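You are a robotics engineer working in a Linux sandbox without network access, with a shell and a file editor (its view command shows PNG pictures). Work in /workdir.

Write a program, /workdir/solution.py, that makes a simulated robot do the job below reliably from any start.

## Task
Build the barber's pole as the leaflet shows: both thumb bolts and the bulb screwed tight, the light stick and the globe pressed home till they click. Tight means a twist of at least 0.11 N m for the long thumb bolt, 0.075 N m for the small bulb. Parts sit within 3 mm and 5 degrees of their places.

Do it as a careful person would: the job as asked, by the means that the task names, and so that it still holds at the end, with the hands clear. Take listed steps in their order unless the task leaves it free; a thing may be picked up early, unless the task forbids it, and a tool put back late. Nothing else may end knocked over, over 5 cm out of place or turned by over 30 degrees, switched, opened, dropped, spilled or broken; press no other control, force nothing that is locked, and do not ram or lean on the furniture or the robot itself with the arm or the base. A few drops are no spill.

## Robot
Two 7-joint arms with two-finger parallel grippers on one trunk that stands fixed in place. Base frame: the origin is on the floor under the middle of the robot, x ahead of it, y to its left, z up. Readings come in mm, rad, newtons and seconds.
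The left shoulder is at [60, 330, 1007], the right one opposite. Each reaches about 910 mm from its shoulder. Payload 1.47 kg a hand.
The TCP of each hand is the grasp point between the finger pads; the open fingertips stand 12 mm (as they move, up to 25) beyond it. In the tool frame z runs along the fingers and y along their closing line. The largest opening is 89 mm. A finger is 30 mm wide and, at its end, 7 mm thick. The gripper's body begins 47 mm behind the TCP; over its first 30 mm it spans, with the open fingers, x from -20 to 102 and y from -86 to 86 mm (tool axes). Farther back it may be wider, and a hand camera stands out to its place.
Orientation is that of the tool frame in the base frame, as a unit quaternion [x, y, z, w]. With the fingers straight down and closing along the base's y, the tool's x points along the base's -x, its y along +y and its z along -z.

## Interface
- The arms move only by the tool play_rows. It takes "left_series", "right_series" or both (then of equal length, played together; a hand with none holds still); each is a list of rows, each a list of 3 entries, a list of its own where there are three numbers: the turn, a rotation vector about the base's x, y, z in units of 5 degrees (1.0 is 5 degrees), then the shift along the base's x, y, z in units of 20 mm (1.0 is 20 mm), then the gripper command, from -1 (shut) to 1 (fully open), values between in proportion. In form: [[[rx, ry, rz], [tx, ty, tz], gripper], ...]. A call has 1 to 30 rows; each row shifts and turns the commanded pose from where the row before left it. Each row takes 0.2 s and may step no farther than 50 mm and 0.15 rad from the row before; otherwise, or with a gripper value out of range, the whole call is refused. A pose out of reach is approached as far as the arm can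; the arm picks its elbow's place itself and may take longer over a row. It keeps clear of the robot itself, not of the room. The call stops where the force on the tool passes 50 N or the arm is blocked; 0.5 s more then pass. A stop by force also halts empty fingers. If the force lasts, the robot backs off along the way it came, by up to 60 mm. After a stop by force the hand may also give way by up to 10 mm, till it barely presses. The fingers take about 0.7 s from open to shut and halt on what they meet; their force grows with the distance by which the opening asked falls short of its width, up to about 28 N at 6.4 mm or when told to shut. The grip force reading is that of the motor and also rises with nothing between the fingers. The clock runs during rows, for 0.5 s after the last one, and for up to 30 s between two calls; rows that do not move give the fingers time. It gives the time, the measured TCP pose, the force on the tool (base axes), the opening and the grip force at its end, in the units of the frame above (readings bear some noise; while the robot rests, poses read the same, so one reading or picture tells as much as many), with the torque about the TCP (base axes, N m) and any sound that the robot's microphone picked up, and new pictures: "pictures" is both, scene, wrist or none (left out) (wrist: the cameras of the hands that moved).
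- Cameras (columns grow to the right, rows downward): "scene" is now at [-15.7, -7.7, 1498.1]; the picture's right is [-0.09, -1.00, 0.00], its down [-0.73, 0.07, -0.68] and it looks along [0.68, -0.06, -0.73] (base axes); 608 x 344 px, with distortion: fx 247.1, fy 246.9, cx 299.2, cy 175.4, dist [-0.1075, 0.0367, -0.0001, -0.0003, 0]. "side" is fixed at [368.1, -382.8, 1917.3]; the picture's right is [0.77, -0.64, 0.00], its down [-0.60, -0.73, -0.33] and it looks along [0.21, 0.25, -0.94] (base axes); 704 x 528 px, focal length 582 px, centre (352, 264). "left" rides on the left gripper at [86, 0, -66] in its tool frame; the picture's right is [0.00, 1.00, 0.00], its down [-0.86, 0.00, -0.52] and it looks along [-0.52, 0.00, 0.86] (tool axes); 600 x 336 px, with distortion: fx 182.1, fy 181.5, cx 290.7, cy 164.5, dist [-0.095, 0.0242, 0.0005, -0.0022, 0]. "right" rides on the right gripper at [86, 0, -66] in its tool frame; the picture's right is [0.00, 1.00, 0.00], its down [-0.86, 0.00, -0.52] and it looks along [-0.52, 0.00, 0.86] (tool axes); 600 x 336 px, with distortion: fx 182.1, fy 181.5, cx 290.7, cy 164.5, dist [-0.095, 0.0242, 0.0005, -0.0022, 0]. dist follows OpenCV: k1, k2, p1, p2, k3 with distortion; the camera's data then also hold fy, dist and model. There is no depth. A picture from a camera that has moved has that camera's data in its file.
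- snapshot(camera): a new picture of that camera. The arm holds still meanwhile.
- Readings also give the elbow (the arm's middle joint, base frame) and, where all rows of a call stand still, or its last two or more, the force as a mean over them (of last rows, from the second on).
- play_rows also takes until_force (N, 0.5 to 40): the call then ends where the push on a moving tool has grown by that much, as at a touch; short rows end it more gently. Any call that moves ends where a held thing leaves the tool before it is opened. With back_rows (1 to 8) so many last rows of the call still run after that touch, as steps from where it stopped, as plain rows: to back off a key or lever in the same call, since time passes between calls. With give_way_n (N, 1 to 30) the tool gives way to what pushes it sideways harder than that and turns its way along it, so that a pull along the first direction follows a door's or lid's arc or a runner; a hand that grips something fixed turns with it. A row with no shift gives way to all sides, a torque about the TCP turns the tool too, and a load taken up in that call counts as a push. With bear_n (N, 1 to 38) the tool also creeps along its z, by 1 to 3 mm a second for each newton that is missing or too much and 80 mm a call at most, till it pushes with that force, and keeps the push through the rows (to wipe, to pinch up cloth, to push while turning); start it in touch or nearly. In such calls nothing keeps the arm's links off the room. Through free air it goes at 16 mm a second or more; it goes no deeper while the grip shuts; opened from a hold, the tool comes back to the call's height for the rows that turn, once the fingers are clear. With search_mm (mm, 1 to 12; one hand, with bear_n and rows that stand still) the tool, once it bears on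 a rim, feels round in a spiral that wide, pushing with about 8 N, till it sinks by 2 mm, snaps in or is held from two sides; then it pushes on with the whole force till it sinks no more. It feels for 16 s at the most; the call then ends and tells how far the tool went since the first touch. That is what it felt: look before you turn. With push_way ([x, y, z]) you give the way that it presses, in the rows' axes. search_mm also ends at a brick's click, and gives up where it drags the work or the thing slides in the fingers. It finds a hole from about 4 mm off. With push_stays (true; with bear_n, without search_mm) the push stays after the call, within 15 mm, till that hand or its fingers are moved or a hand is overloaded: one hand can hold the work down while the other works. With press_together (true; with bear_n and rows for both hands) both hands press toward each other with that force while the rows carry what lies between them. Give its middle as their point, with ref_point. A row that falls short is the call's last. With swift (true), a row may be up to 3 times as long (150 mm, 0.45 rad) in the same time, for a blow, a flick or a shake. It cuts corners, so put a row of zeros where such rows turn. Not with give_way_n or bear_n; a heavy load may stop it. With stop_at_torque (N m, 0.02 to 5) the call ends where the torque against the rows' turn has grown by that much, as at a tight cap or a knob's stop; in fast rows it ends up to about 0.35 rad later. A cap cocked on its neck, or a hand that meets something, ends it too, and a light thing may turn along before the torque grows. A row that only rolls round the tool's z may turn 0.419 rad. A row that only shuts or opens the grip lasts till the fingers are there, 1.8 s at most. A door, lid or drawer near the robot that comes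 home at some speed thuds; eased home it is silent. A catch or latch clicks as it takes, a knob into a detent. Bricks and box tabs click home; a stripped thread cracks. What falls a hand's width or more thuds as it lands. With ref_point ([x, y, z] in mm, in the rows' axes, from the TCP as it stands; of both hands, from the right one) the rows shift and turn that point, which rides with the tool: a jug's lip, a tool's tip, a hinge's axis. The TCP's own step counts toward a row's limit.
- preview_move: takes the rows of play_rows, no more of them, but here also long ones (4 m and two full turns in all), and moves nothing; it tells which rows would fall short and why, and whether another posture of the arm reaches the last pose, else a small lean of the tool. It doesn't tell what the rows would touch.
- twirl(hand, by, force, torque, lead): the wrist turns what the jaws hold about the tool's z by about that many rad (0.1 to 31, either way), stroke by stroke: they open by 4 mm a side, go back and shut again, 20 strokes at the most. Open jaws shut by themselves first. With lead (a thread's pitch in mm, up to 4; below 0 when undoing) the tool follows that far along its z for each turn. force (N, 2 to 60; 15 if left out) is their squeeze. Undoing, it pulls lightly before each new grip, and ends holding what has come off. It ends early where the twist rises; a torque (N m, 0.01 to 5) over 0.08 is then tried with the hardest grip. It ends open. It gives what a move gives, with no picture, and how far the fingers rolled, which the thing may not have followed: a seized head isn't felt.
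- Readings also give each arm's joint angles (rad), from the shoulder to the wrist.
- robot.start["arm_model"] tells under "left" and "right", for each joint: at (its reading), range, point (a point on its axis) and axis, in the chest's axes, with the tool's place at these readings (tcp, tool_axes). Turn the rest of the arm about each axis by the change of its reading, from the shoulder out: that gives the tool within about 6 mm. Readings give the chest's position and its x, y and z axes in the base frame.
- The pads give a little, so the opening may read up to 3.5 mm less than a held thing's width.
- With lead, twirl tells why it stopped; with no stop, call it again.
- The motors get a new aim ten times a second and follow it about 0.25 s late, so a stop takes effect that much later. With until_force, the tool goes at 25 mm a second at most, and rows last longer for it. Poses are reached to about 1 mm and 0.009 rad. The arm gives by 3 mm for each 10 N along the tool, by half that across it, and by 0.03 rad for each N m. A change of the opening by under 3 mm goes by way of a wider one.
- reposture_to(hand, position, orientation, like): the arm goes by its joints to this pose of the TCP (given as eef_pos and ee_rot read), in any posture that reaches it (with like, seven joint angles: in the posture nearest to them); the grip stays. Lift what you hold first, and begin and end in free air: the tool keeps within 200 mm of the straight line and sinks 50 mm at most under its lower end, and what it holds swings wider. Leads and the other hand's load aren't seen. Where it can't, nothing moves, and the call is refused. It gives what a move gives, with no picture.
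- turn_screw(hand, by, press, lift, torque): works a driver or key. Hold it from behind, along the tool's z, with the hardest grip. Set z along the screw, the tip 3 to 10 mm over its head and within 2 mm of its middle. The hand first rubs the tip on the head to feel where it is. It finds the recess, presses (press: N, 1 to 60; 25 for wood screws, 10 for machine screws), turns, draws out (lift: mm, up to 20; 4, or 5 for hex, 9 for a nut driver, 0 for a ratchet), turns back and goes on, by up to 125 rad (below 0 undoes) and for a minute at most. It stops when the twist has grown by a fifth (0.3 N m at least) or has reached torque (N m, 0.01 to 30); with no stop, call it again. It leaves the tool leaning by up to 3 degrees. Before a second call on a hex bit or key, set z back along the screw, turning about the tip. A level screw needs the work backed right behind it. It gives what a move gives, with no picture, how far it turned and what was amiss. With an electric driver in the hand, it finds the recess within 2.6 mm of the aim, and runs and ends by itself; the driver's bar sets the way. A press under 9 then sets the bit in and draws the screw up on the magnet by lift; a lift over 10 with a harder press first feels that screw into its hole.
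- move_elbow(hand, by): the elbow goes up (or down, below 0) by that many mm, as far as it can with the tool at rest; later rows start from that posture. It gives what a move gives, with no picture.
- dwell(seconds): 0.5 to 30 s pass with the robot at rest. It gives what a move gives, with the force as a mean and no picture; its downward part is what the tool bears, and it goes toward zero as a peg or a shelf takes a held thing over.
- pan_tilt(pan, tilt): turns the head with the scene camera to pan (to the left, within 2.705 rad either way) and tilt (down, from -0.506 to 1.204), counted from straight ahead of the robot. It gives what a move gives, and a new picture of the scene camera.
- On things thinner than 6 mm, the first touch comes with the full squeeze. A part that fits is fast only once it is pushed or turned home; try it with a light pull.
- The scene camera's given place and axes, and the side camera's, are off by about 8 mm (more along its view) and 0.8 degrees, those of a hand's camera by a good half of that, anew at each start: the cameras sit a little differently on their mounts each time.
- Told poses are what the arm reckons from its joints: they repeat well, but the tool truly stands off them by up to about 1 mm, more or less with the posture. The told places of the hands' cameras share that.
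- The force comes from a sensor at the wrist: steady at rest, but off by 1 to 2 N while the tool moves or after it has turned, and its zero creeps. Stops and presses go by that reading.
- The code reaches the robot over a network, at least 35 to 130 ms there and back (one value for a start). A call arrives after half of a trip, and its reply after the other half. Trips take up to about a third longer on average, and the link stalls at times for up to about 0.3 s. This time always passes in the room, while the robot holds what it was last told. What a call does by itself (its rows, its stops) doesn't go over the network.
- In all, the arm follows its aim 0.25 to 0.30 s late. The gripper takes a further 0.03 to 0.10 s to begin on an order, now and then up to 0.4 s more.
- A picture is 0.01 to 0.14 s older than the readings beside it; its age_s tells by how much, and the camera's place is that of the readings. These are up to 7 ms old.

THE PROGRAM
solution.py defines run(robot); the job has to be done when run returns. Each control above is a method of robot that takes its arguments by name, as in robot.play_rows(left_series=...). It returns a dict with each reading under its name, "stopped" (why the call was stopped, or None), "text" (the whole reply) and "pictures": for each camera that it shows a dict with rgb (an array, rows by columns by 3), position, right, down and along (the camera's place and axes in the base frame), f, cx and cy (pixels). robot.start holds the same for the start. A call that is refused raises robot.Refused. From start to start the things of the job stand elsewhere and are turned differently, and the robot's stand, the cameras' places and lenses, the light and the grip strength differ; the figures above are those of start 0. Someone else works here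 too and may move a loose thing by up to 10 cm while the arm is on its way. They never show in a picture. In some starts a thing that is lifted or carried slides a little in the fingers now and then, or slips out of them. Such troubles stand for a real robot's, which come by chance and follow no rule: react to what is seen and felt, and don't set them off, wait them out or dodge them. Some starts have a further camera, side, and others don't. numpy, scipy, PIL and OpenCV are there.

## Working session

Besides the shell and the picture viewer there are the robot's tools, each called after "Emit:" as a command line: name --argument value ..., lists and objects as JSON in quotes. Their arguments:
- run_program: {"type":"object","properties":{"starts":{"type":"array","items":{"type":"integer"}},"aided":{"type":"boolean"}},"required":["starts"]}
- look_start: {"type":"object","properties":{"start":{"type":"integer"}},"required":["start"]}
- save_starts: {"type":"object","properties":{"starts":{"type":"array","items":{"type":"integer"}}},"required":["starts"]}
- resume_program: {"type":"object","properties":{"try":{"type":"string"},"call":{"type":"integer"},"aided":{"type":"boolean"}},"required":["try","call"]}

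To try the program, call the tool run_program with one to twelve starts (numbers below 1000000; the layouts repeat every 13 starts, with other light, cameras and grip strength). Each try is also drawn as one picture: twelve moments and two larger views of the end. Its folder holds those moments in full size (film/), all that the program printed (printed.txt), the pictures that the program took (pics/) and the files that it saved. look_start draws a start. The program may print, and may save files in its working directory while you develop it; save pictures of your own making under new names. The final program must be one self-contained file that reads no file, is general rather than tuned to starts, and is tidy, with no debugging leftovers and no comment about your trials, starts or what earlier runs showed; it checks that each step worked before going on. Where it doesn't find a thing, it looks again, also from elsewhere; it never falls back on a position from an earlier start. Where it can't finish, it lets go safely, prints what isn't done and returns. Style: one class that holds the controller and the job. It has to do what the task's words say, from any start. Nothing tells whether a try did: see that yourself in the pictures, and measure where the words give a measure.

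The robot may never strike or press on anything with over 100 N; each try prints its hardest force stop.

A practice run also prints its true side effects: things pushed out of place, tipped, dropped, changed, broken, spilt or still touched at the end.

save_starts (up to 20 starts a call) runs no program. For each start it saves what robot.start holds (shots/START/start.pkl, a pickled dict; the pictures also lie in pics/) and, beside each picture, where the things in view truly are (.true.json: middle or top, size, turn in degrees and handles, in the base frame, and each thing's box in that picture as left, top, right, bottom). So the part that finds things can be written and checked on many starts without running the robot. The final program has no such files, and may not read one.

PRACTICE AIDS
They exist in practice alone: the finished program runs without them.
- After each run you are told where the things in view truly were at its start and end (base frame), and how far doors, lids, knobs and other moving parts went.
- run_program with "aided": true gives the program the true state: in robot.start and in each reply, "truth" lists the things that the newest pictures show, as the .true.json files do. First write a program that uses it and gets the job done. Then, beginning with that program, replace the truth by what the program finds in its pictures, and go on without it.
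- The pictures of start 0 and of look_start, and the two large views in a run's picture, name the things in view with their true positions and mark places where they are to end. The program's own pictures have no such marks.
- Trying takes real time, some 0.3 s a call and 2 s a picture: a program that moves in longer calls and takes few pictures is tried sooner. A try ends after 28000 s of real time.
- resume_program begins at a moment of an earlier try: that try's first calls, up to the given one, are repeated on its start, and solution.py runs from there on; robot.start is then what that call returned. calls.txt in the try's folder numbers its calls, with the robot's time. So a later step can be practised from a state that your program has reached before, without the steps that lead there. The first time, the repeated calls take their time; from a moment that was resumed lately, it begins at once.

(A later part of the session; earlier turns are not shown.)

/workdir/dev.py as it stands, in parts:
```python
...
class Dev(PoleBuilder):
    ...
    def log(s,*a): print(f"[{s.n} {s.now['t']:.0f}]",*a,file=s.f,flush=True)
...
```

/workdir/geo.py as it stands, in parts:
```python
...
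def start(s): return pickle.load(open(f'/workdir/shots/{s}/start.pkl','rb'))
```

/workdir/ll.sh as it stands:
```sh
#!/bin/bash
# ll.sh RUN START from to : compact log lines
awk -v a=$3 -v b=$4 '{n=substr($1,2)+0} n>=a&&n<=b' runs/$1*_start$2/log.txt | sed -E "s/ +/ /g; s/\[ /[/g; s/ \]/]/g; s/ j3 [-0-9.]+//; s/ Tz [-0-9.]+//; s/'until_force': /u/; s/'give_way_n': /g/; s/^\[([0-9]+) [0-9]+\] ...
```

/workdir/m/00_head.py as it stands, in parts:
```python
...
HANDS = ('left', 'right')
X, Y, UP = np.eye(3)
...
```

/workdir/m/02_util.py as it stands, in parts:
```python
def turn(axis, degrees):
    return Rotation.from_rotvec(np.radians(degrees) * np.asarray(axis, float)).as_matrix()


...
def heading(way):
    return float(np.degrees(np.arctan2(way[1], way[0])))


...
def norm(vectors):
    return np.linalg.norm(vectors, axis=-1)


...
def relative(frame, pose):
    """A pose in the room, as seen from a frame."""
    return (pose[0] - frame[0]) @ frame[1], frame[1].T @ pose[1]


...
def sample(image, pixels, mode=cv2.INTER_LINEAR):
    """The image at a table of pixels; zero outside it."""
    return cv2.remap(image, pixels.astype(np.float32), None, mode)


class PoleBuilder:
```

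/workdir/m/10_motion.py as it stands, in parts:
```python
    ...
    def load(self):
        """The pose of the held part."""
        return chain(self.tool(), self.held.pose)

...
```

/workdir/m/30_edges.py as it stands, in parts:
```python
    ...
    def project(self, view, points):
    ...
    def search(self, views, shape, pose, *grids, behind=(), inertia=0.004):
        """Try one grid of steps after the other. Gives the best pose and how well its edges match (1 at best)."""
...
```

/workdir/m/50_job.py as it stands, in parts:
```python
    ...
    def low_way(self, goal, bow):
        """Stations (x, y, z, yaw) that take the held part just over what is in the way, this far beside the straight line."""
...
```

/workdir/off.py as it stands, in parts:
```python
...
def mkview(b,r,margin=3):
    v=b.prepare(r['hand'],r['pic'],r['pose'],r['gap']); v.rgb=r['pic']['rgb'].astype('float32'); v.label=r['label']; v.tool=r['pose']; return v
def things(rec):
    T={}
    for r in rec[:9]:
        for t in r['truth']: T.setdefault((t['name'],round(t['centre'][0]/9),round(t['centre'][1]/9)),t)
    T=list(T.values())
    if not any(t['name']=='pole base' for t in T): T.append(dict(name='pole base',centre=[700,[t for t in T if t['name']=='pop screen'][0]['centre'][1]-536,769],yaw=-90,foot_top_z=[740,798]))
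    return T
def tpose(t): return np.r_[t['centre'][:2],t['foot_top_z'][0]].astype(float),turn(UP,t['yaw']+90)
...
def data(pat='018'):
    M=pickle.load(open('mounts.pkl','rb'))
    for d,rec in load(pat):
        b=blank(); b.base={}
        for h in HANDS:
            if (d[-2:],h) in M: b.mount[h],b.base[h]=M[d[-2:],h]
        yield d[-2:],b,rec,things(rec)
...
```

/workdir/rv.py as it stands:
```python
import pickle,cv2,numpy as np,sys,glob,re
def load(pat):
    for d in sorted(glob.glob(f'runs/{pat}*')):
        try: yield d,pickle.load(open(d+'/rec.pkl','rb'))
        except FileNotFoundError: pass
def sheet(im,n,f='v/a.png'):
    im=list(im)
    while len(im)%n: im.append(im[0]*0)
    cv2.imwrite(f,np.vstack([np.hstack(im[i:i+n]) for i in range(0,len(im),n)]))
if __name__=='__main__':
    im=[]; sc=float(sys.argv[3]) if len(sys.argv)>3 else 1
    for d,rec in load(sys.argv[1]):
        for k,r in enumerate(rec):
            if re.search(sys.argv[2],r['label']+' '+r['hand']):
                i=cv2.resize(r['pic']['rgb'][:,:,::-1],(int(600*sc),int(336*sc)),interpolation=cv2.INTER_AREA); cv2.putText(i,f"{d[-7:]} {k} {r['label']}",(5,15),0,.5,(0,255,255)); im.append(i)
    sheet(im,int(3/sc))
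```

View /workdir/v/a.png

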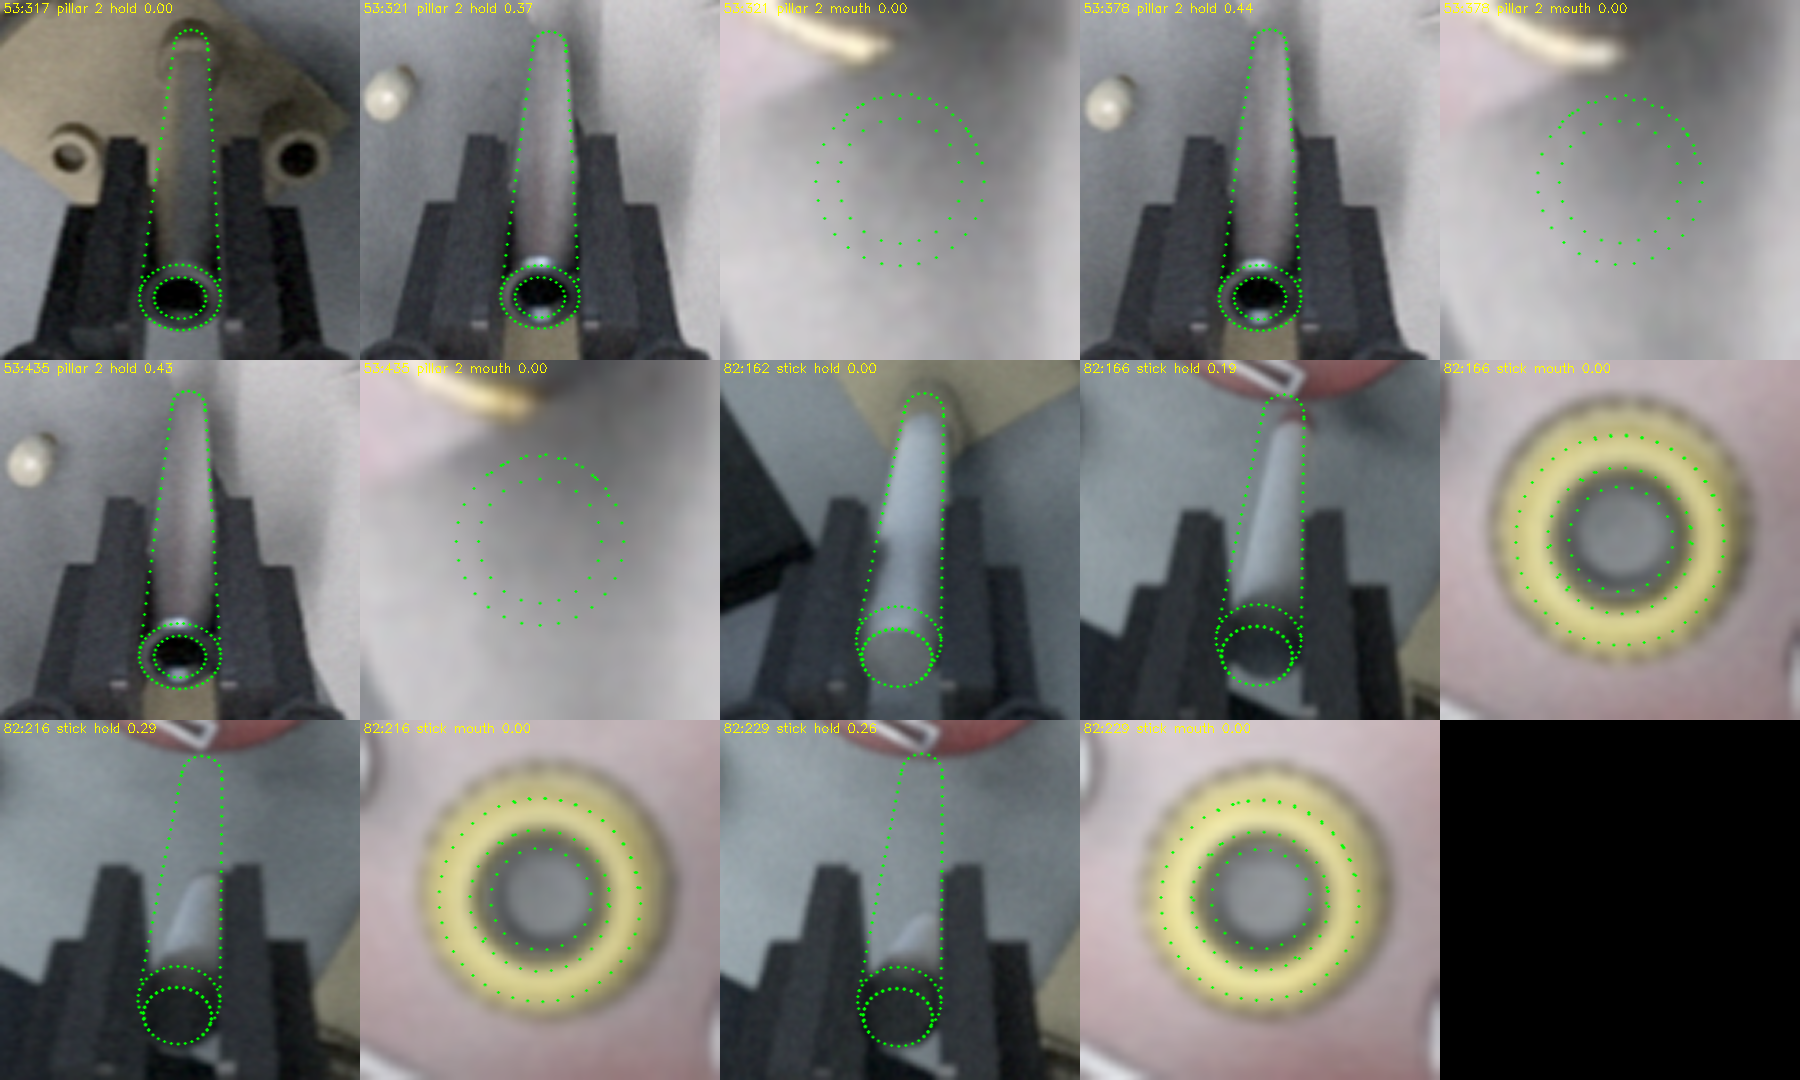

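```bash
cd /workdir && grep -h "PLAN pillar" runs/02[5-7]*/log.txt | awk '{print $4,$5,$6,"lean",$8,"put",$12}' | sort | uniq -c; grep -h "PLAN stick" runs/027_start69/log.txt; n=$(grep "PLAN stick" runs/027_start69/log.txt | head -1 | sed 's/\[\([0-9]*\).*/\1/'); bash ll.sh 027 69 $((n+9)) $((n+17)) 170; sed -n '160,166p' runs/027_start82/calls.txt | cut -c1-900
cat > sl.py <<'E'
import glob,re,numpy as np
# slides: jumps of the truth offset of a held part between two calls in the carry
for f in sorted(glob.glob('runs/0[12]*/log.txt')):
    prev=None
    for l in open(f):
        m=re.search(r'PLAN (\w+)( \d)? (\w+) lean (\d+)',l)
        if m: cur=m[1]+' '+m[4]; prev=None; carry=True
        if 'mouth' in l: carry=False
        m=re.search(r'(hold|foot).*T\[([^\]]*)\] y\S+ t(\d+)',l)
        if m and carry:
            T=np.array(m[2].split(),float)
            if prev is not None and np.linalg.norm(T-prev)>3.5 and m[1]=='foot': print(f[5:16],l.split(']')[0],cur,(T-prev).round(1),'tilt',m[3])
            prev=T
E
python sl.py | tail -50
```

```text
      3 pillar 1 right lean 10 put -90
     16 pillar 1 right lean 30 put 0
      5 pillar 2 right lean 10 put 90
      1 pillar 2 right lean 15 put 90
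      3 pillar 2 right lean 20 put 90
     10 pillar 2 right lean 30 put 0
      2 pillar 2 right lean 50 put 0
[148 273] PLAN stick right lean 10 take -131 put 30 1.7s None
157 sight stick 0.51 [203.3 -574.3 749] tilt [0 0] yaw -40.9 T[-1.3 1.3 0] t0
158 r [203.5 -573.7 873.9] F [0.1 0 0] gap 14.0 28.0 
159 hold stick 0.00 [204.9 -573.8 747.4] tilt [0.1 -0.1] yaw -40.9 T[-1.9 -0.2 1.6] t0
160 r [371 -450.2 956.6] F [-1.4 1 0.1] gap 14.0 28.3 foot [-119.3 -113.8 92] T[-0.3 -0.4 0.3] t0 
161 r [485.2 -440.9 950] F [-1.5 1.2 0] gap 14.0 28.2 foot [-45.1 -26.2 85.4] T[0.4 -0.4 0.9] t1 
162 r {u10} [484.6 -439.4 949.6] F [0.2 0 0.3] gap 14.0 27.8 foot [-46.6 -25.6 85] T[-0 -0.9 0.3] t1 
163 hold stick 0.19 [478.2 -438.6 815.8] tilt [-0.3 0.1] yaw 74.9 T[7.8 -1.4 9.2] t1
163 pole base 0.63 [536.8 -454.1 739.7] tilt [0 0] yaw -44.8 T[0.2 1.1 0.3] t0
163 mouth base 0.00 [536.5 -454.1 739.7] tilt [0 0] yaw -44.8 T[0.5 1.1 0.3] t0
164 r {u5} [542.6 -455.9 954.4] F [-0.1 -0.2 -0.3] gap 14.0 28.1 foot [-0.2 -0.9 82.6] T[7.7 -1.3 7.7] t0 
165 r {u3} [542 -454.1 949.2] F [-0.2 0 0] gap 14.0 27.8 foot [-1.9 -0 77.4] T[7.3 -1.1 7.9] t0 
160 294.1 s snapshot
161 295.4 s play_rows
162 295.5 s snapshot
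163 302.6 s play_rows
164 305.8 s play_rows
165 306.6 s play_rows
166 306.7 s snapshot
020_start5/ [143 222 stick 30 [-0.2 -0.1 -5.4] tilt 1
020_start5/ [258 356 tube 30 [ 0.9 -0.7 -3.7] tilt 0
020_start5/ [260 361 tube 30 [-0.7  1.1 -5. ] tilt 1
020_start5/ [426 565 pillar 30 [-0.1 -0.7 -5.4] tilt 0
020_start5/ [449 595 pillar 30 [-0.2  0.2 -5. ] tilt 0
020_start5/ [564 720 bolt 30 [ 0.3  0.4 -7.7] tilt 1
020_start5/ [594 761 bolt 30 [ -0.3   0.3 -21.1] tilt 1
020_start5/ [726 1004 globe 45 [ 0.3  0.2 -4.4] tilt 0
021_start27 [359 511 pillar 30 [-1.3 -0.7 -3.9] tilt 0
021_start28 [436 632 bolt 30 [-0.2 -0.4 -4.5] tilt 0
021_start34 [414 581 bolt 30 [-0.5  0.3 -4.6] tilt 1
021_start34 [443 624 bolt 30 [-0.8  0.2 -4.8] tilt 1
023_start35 [172 277 drum 30 [ -0.4  -0.2 -12.2] tilt 0
023_start43 [194 311 tube 30 [-0.9 -0.5 -5. ] tilt 1
024_start43 [320 503 tube 30 [-0.4  0.3 -6.3] tilt 1
024_start43 [380 593 pillar 15 [-3.5  1.3 45.2] tilt 2
025_start44 [423 742 bolt 30 [-0.9 -0.5 -3.6] tilt 0
025_start44 [625 1149 plate 16 [ 0.1  0.3 -4.2] tilt 1
025_start45 [438 805 bolt 30 [-1.3 -0.6 -4.1] tilt 0
025_start46 [324 612 pillar 30 [-2.  -0.3 -4.1] tilt 0
025_start47 [319 594 pillar 30 [-1.7  0.1 -3.7] tilt 0
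025_start47 [387 704 bolt 30 [-1.1  0.  -4.6] tilt 0
025_start47 [416 753 bolt 30 [-0.8  0.  -4.2] tilt 0
025_start48 [412 740 bolt 30 [-1.2 -0.3 -3.9] tilt 0
025_start49 [509 860 bolt 35 [-2.5  0.  -5. ] tilt 0
025_start49 [1751 2912 plate 22 [-0.2  0.  -4.3] tilt 1
025_start56 [340 618 bolt 15 [ -1.8   0.4 -13.3] tilt 0
026_start50 [581 1028 plate 60 [ 2.7  3.2 -6.8] tilt 16
026_start50 [583 1032 plate 60 [-1.9 -3.7  6.3] tilt 0
026_start51 [598 1066 plate 60 [ 2.2 -4.6 -7.3] tilt 19
026_start51 [600 1072 plate 60 [-2.7  3.6  6.6] tilt 0
026_start52 [388 648 bolt 30 [-1.3 -0.5 -5.2] tilt 0
026_start58 [323 580 pillar 30 [-1.2  0.  -3.3] tilt 0
026_start58 [389 686 bolt 30 [-1.4 -0.1 -5.6] tilt 0
026_start58 [585 1075 plate 60 [-3.8 -1.  -2.5] tilt 15
026_start58 [587 1078 plate 60 [4.7 1.3 2.6] tilt 0
026_start69 [257 429 collar 60 [ 1.8 -0.3 -8.1] tilt 12
026_start69 [259 433 collar 60 [-1.6  0.4  5.5] tilt 1
027_start52 [444 755 bolt 30 [-1.2 -0.8 -5.4] tilt 1
027_start52 [472 806 bolt 30 [-1.   0.3 -5. ] tilt 0
027_start54 [388 648 bolt 30 [-1.9 -0.8 -3.6] tilt 0
027_start57 [434 729 bolt 30 [-1.6 -1.6 -3.8] tilt 1
027_start57 [462 782 bolt 30 [-1.3 -1.6 -4.7] tilt 1
027_start59 [364 629 bolt 30 [-1.9 -0.1 -4.3] tilt 0
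027_start59 [392 678 bolt 30 [-2.4 -0.3 -4.7] tilt 0
027_start69 [515 935 bulb 30 [-0.6  0.  -3.8] tilt 0
027_start82 [163 303 stick 15 [-12.3  -0.3 -22.9] tilt 2
```

```bash
cd /workdir && cat t5.py; cat > t13.py <<'E'
from off import *
S=pickle.load(open('runs/027_start82/states.pkl','rb'))
rec=pickle.load(open('runs/027_start82/rec.pkl','rb'))
st=pickle.load(open('shots/17/start.pkl','rb'))
b=PoleBuilder(SimpleNamespace(start=st)); b.__dict__.update(pickle.loads(S['stick'][1]))
r=[r for r in rec if r['label'].startswith('162 ')][0]; g=[r for r in rec if r['label'].startswith('166 ')][0]
b.tool=lambda h=None:r['pose']; b.hand='right'
b.held=SimpleNamespace(name='stick',pose=relative(r['pose'],r['notes'][-1][3])); b.things.pop('stick')
way=min((b.low_way(g['pose'],bow) for bow in range(-120,121,40)),key=b.risk)
print(way[:24].round(0)); print(b.things['rack'][0],heading(b.things['rack'][1][:,0]))
E
python t13.py
```

```text
from off import *
import os
S=pickle.load(open('shots/5/start.pkl','rb'))
for s,b0,rec,T in data():
    if len(sys.argv)>1 and s not in sys.argv[1:]: continue
    b=PoleBuilder(SimpleNamespace(start=S)); b.mount=b0.mount
    b.things['base']=tpose([t for t in T if t['name']=='pole base'][0]); b.things['rack']=rackpose(T)
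    for n in TINTS:
        if n in NAMES: b.things[n]=tpose([t for t in T if t['name']==NAMES[n]][0])
    for name, spot in RACKED.items(): b.things[name]=chain(b.things['rack'],(np.array(spot),np.eye(3)))
    b.clutter=[(*b.by_base(-40+x,570+y,0)[:2],910,20) for x in(-50,-25,0,25,50) for y in(-50,0,50)]
    o=s; t0=time.time()
    for n in STEPS:
        try:
            if n not in os.environ.get("P",n).split(","): raise KeyError
            r=b.plan(n); ob=b.obstacles(n); g=chain(b.things[n],r.take); p=chain(b.seat(n,STEPS[n].seat[2]+STEPS[n].fall),r.put)
            b.hand=r.hand; b.tool=lambda *a:g; keep=b.things.pop(n); b.held=SimpleNamespace(name=n,pose=relative(g,keep)); goal=chain(r.spot,r.put) if r.spot else b.lookout(n,chain(b.seat(n,STEPS[n].mouth),r.put))
            W={w:b.low_way(goal,w) for w in range(-120,121,40)}; w=min(W,key=lambda w:b.risk(W[w])); b.things[n]=keep; y=W[w]
            bad=sum(not b.reaches(r.hand,(q[:3],turn(UP,q[3])@g[1])) for q in y[::4]); print(f"{n[:3]} {w} z{np.median(y[:,2])-y[0,2]:.0f}/{y[:,2].max()-max(goal[0][2],y[0,2]):.0f} x{b.in_base_axes(y[:,:2])[:,0].min():.0f}{' BAD'*bool(bad)}",end='|')
            if r.spot: print('via',r.spot[0],b.wrist_room(r.hand,g),b.wrist_room(r.hand,chain(r.spot,b.best_way(n,r.spot).take)))
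            o+=f" |{n[:3]} w{b.wrist_room(r.hand,g):.0f},{b.wrist_room(r.hand,b.lookout(n,p)):.0f} {r.hand[0]}{np.degrees(np.arcsin(r.put[1][2,0])):.0f} {wrap(heading(g[1][:,2])-b.bearing(r.hand,g[0])):.0f},{wrap(heading(p[1][:,2])-b.bearing(r.hand,p[0])):.0f} c{min(99,b.clearance(g,STEPS[n].opening,ob)):.0f},{b.clearance(p,STEPS[n].width+5,ob):.0f}"
        except KeyError: pass
        except RuntimeError as e: o+=f' |{n} NONE'
        b.things.pop(n); b.fitted[n]=STEPS[n].seat
    print(); (re.sub(r' \|(?!col|pla|\w+( \d)? NONE)[^|]*(?= \|)','',o),'%.0fs'%(time.time()-t0))
[[ 198. -574.  874.    0.]
 [ 198. -574.  922.   -0.]
 [ 203. -566.  922.   -1.]
 [ 208. -558.  922.   -2.]
 [ 213. -550.  922.   -3.]
 [ 219. -542.  922.   -4.]
 [ 224. -533.  922.   -4.]
 [ 229. -525.  904.   -5.]
 [ 234. -517.  904.   -6.]
 [ 239. -510.  914.   -7.]
 [ 247. -507.  926.   -8.]
 [ 254. -503.  926.   -9.]
 [ 261. -500.  926.  -10.]
 [ 269. -496.  926.  -11.]
 [ 276. -493.  926.  -11.]
 [ 283. -489.  926.  -12.]
 [ 291. -486.  933.  -13.]
 [ 298. -482.  949.  -14.]
 [ 305. -479.  961.  -15.]
 [ 313. -475.  964.  -16.]
 [ 320. -472.  964.  -17.]
 [ 327. -468.  967.  -18.]
 [ 335. -465.  967.  -18.]
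 [ 342. -461.  967.  -19.]]
[ 275.87 -532.17  740.  ] -41.21706892181373
```

```bash
cd /workdir && cat rv.py; cat > fv.py <<'E'
from off import *
# fv.py RUN START:CALL ... full pictures
im=[]
for a in sys.argv[2:]:
    s,n=a.split(':'); rec=pickle.load(open(glob.glob(f'runs/{sys.argv[1]}*_start{s}/rec.pkl')[0],'rb'))
    for k in n.split(','):
        r=[r for r in rec if r['label'].startswith(k+' ')][0]; i=cv2.resize(r['pic']['rgb'][:,:,::-1].copy(),None,fx=1.5,fy=1.5,interpolation=cv2.INTER_CUBIC); cv2.putText(i,s+':'+r['label'],(3,14),0,.5,(0,255,255)); im.append(i)
sheet(im,2)
E
python fv.py 027 53:321 69:159,163 82:166
```

```text
import pickle,cv2,numpy as np,sys,glob,re
def load(pat):
    for d in sorted(glob.glob(f'runs/{pat}*')):
        try: yield d,pickle.load(open(d+'/rec.pkl','rb'))
        except FileNotFoundError: pass
def sheet(im,n,f='v/a.png'):
    im=list(im)
    while len(im)%n: im.append(im[0]*0)
    cv2.imwrite(f,np.vstack([np.hstack(im[i:i+n]) for i in range(0,len(im),n)]))
if __name__=='__main__':
    im=[]; sc=float(sys.argv[3]) if len(sys.argv)>3 else 1
    for d,rec in load(sys.argv[1]):
        for k,r in enumerate(rec):
            if re.search(sys.argv[2],r['label']+' '+r['hand']):
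                i=cv2.resize(r['pic']['rgb'][:,:,::-1],(int(600*sc),int(336*sc)),interpolation=cv2.INTER_AREA); cv2.putText(i,f"{d[-7:]} {k} {r['label']}",(5,15),0,.5,(0,255,255)); im.append(i)
    sheet(im,int(3/sc))
```

View /workdir/v/a.png

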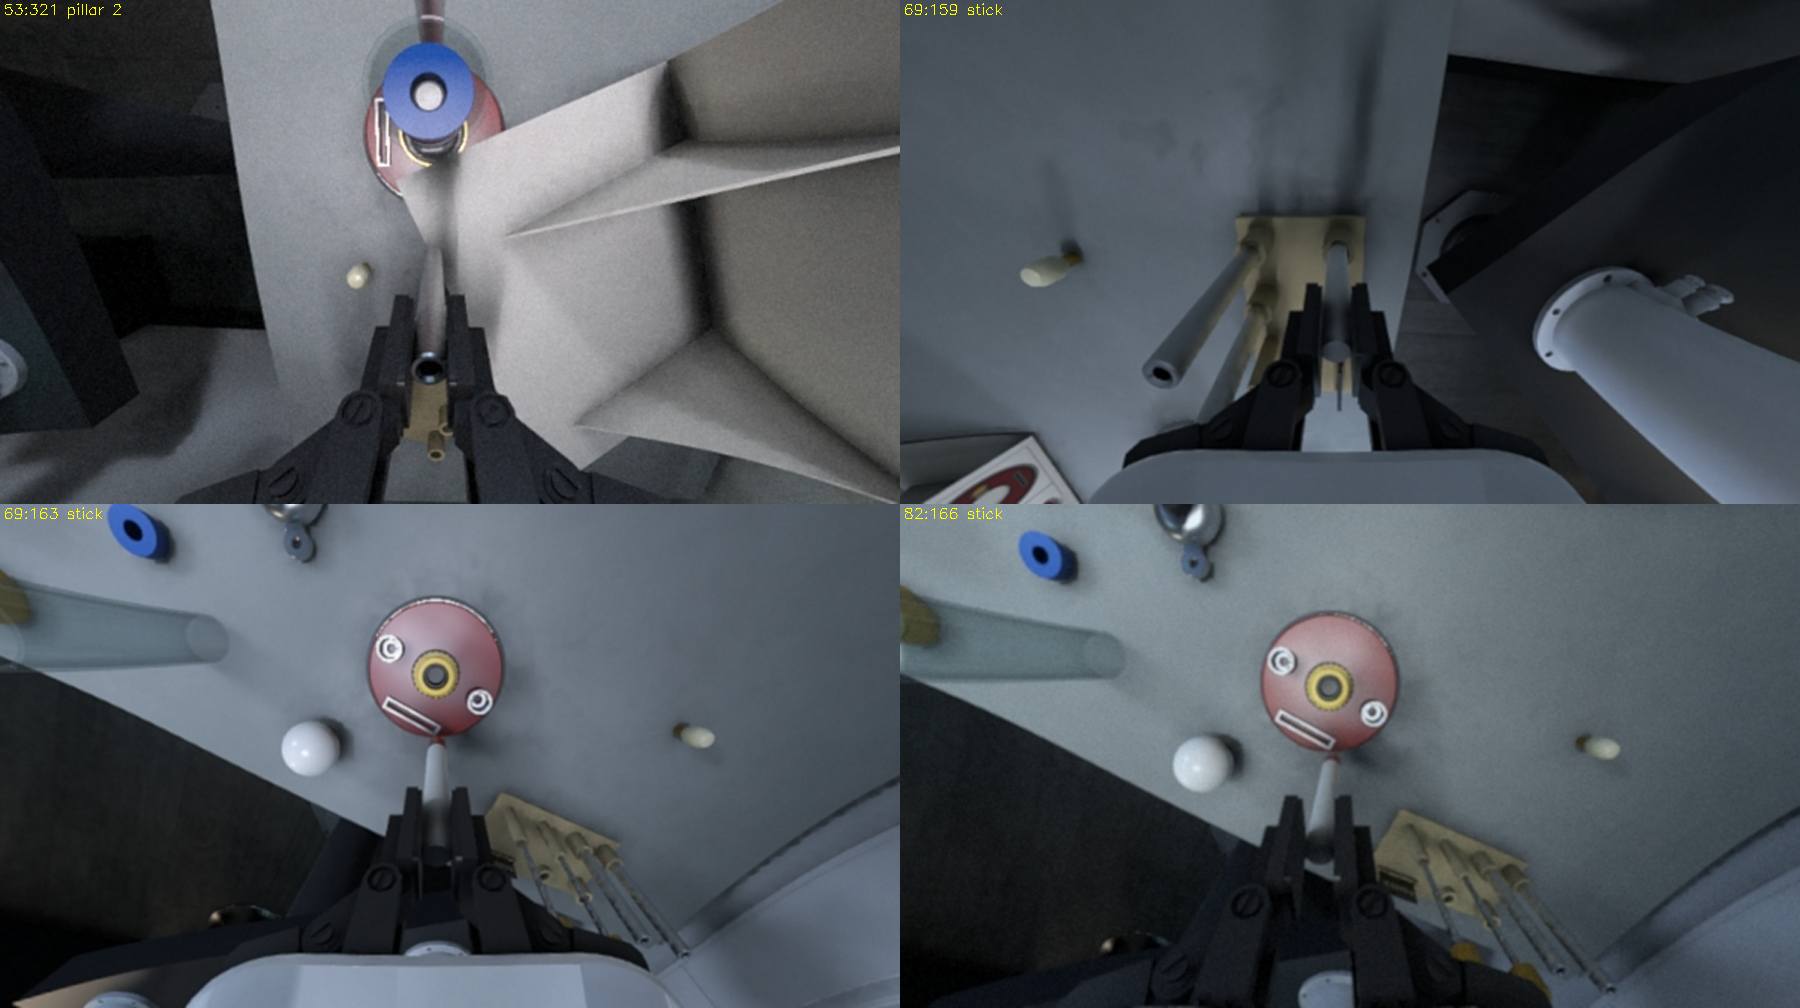

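View /workdir/runs/027_start53/film.png

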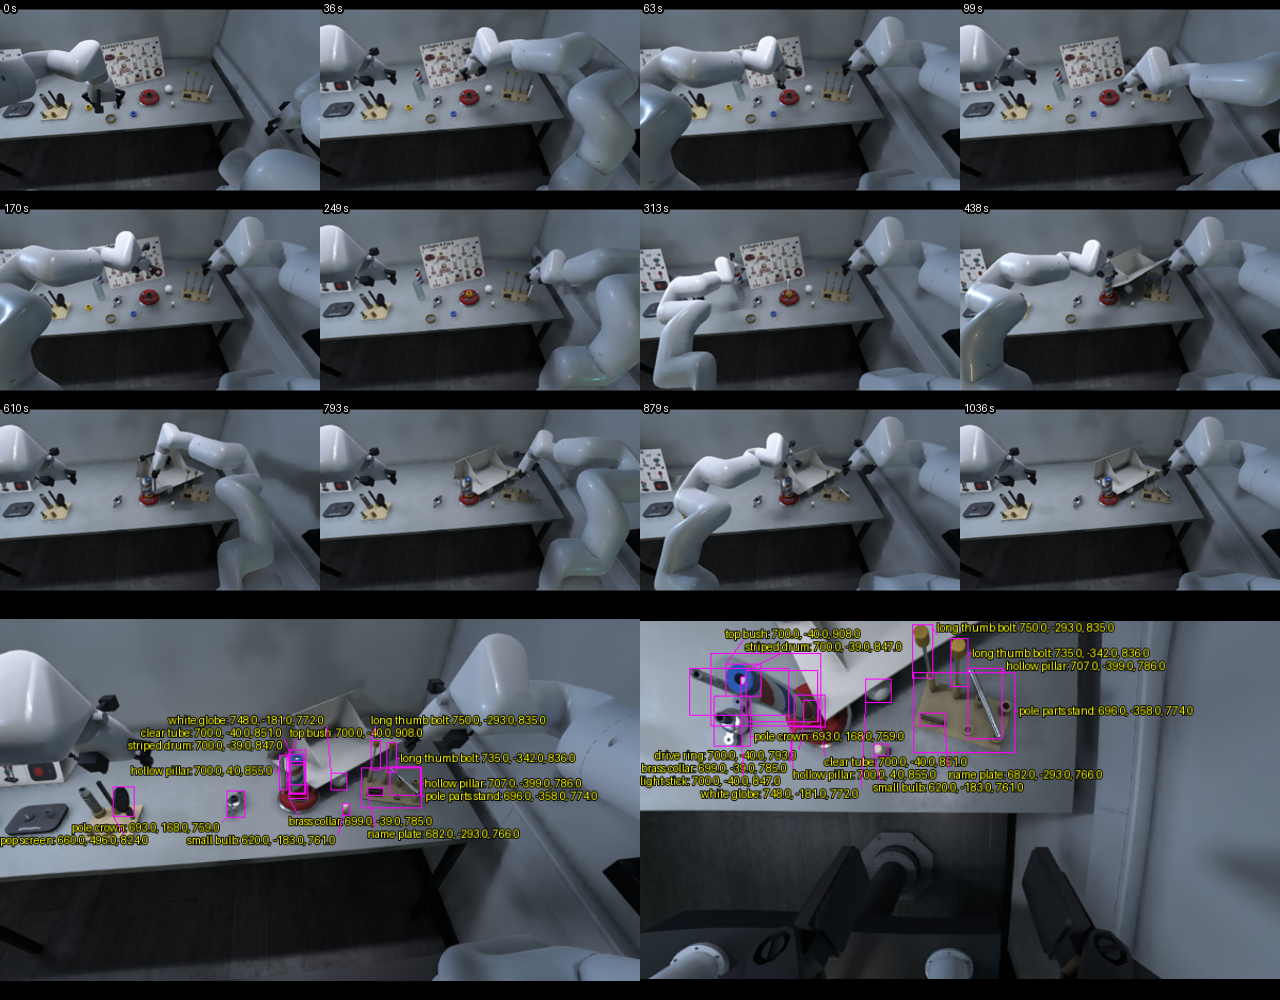

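```bash
cd /workdir && cat shots/*/pics/*.true.json shots/*/*.true.json 2>/dev/null | grep -o '"name": "[^"]*"' | sort | uniq -c | sort -rn | awk '{$2="";printf "%s; ",$0}'; cat > t14.py <<'E'
from off import *
im=[]
for s,b,rec,T in data():
    base=tpose([t for t in T if t['name']=='pole base'][0])
    V=[mkview(b,r) for r in rec]
    V=[v for v in V if v.told[0][2]>1050]
    tgt=base[0]+base[1]@(0,150,360)
    v=min(V,key=lambda v:norm(v.told[0]-tgt))
    i=cv2.resize(v.rgb[:,:,::-1].clip(0,255).astype('uint8'),None,fx=1,fy=1)
    for x in (150,200,250,300):
        for y in range(-100,401,100):
            u=b.project(v,(base[0]+base[1]@(x,y,0))[None])[0]; cv2.circle(i,tuple(u.round().astype(int)),1,(0,255,0) if y else (0,0,255),-1)
    cv2.putText(i,s,(3,14),0,.5,(0,255,255)); im.append(i[:250,75:525])
sheet(im,4)
E
python t14.py
```

```text
264  "long thumb bolt"; 264  "hollow pillar"; 132  "white globe"; 132  "top bush"; 132  "striped drum"; 132  "small bulb"; 132  "pole crown"; 132  "name plate"; 132  "light stick"; 132  "drive ring"; 132  "clear tube"; 132  "brass collar"; 68  "pole base"; 64  "pole parts stand"; 44  "pomade tin"; 20  "pomade tin lid"; 12  "pop screen"; 4  "paste tin"; 4  "microphone capsule"; Traceback (most recent call last):
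  File "/workdir/t14.py", line 5, in <module>
    V=[mkview(b,r) for r in rec]
       ~~~~~~^^^^^
  File "/workdir/off.py", line 8, in mkview
    v=b.prepare(r['hand'],r['pic'],r['pose'],r['gap']); v.rgb=r['pic']['rgb'].astype('float32'); v.label=r['label']; v.tool=r['pose']; return v
                                   ~^^^^^^^^
KeyError: 'pose'
```

View /workdir/v/a.png

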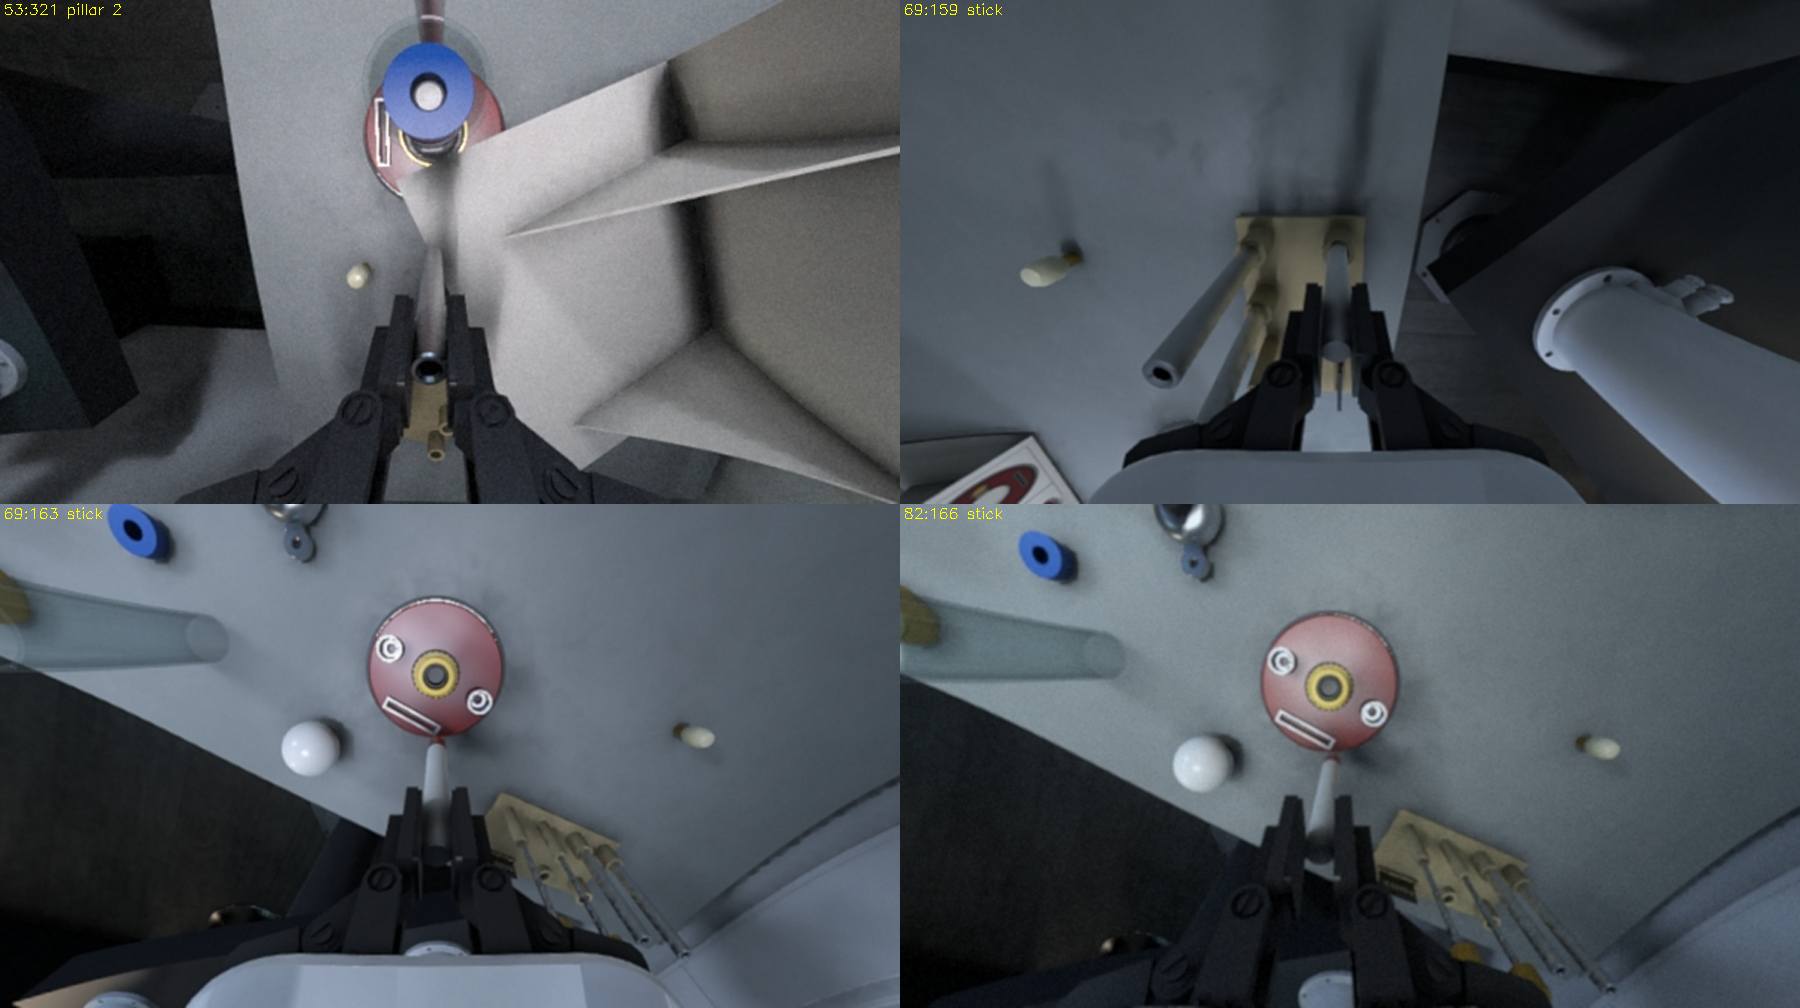

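```bash
cd /workdir && sed -i 's/V=\[mkview(b,r) for r in rec\]/V=[mkview(b,r) for r in rec if "pose" in r and r["hand"] in HANDS]/; s/i\[:250,75:525\]/i[:270]/; s/sheet(im,4)/sheet(im,3)/' t14.py && python t14.py
```

```text
(no output)
```

View /workdir/v/a.png

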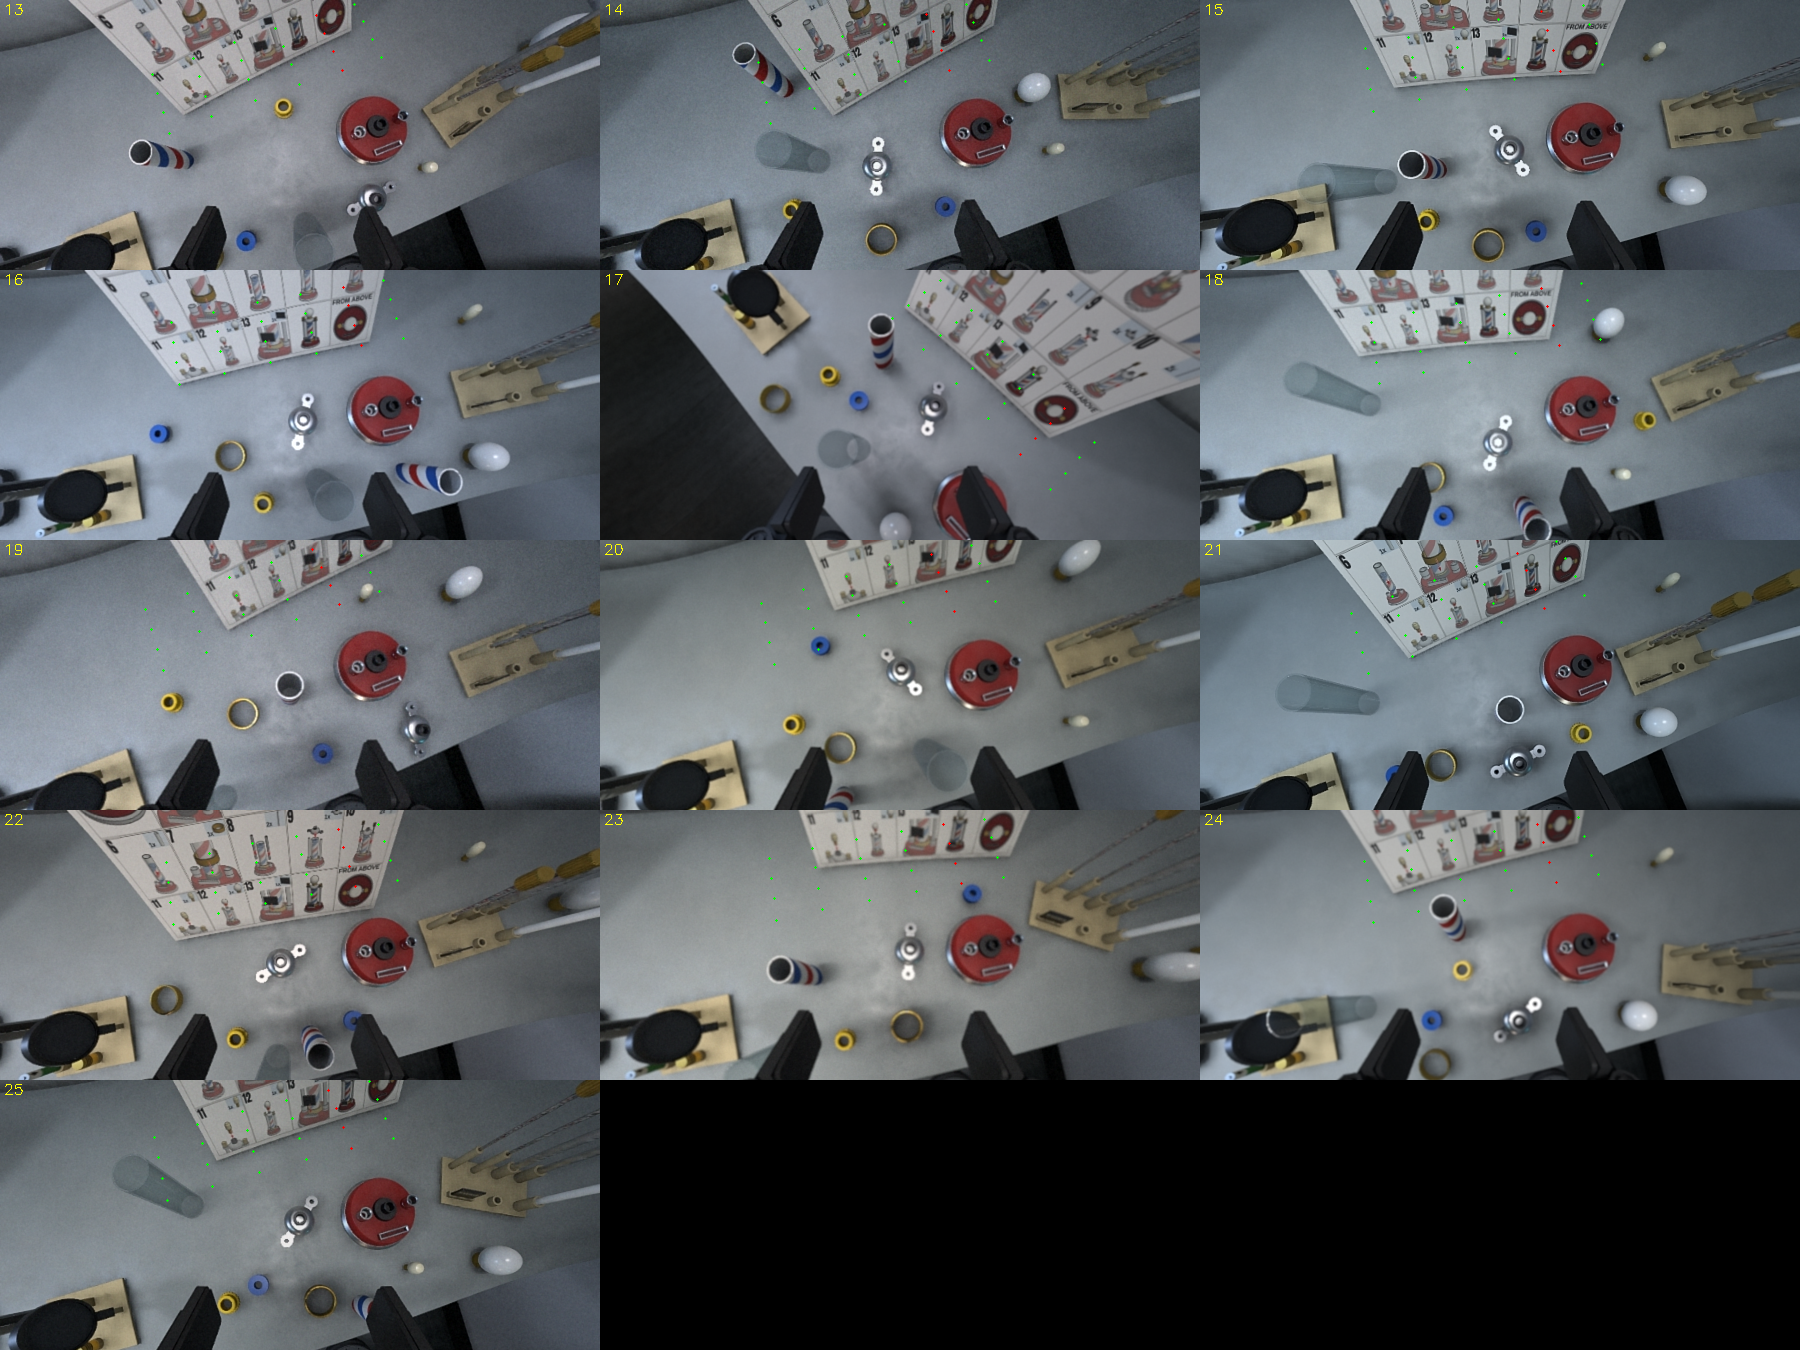

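```bash
cd /workdir && cat > t15.py <<'E'
from off import *
from scipy.optimize import minimize
im=[]
for s,b,rec,T in data():
    if s not in('15','22'): continue
    base=tpose([t for t in T if t['name']=='pole base'][0])
    V=[mkview(b,r) for r in rec if "pose" in r and r["hand"] in HANDS]
    V=[v for v in V if v.told[0][2]>930]
    def tex(p,res,v,lo=-20,hi=330):
        A=turn(UP,p[1])@turn(Y,-p[2]); o=base[0]+(p[0],120,0)
        u,w=np.meshgrid(np.arange(230,-230,-res),np.arange(hi,lo,-res)); P=o+w[...,None]*A[:,0]+u[...,None]*A[:,1]
        px=b.project(v,P); return sample(v.image,px),sample(v.free,px)
    def cost(p):
        G=[];W=[]
        for v in V:
            i,w=tex(p,3.,v,10,250); g=i.mean(2); g=g-cv2.GaussianBlur(g,(0,0),4); w=cv2.erode(w,np.ones((9,9))); G.append((g*w)[:,25:-25]); W.append(w)
        G=np.array(G); return -((G.sum(0)**2-(G**2).sum(0)).sum()/(G**2).sum())
    best=min(((x,y,t) for x in range(110,190,12) for y in range(-25,0,5) for t in range(45,80,6)),key=cost)
    r=minimize(cost,best,method='Nelder-Mead',options=dict(initial_simplex=best+np.vstack([np.zeros(3),np.diag([5,3,3])]),xatol=.1)); print(s,r.x,r.fun,len(V))
    I=[tex(r.x,.5,v) for v in V]; i=sum(a*w[...,None] for a,w in I)/(sum(w for a,w in I)[...,None]+1e-3)
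    i=(i[:,:,::-1]*170).clip(0,255).astype('uint8').copy()
    for k in range(0,331,20): cv2.putText(i,f'_{k}',(0,660-2*k),0,.4,(0,255,0))
    for k in range(-220,221,40): cv2.putText(i,f'|{k}',(458-2*k,695),0,.4,(0,255,0))
    im.append(i)
sheet(im,2)
E
python t15.py
```

```text
15 [149.32  -7.75  58.76] -15.526444435119629 34
22 [94.05 -2.35 59.63] -19.482589721679688 37
```

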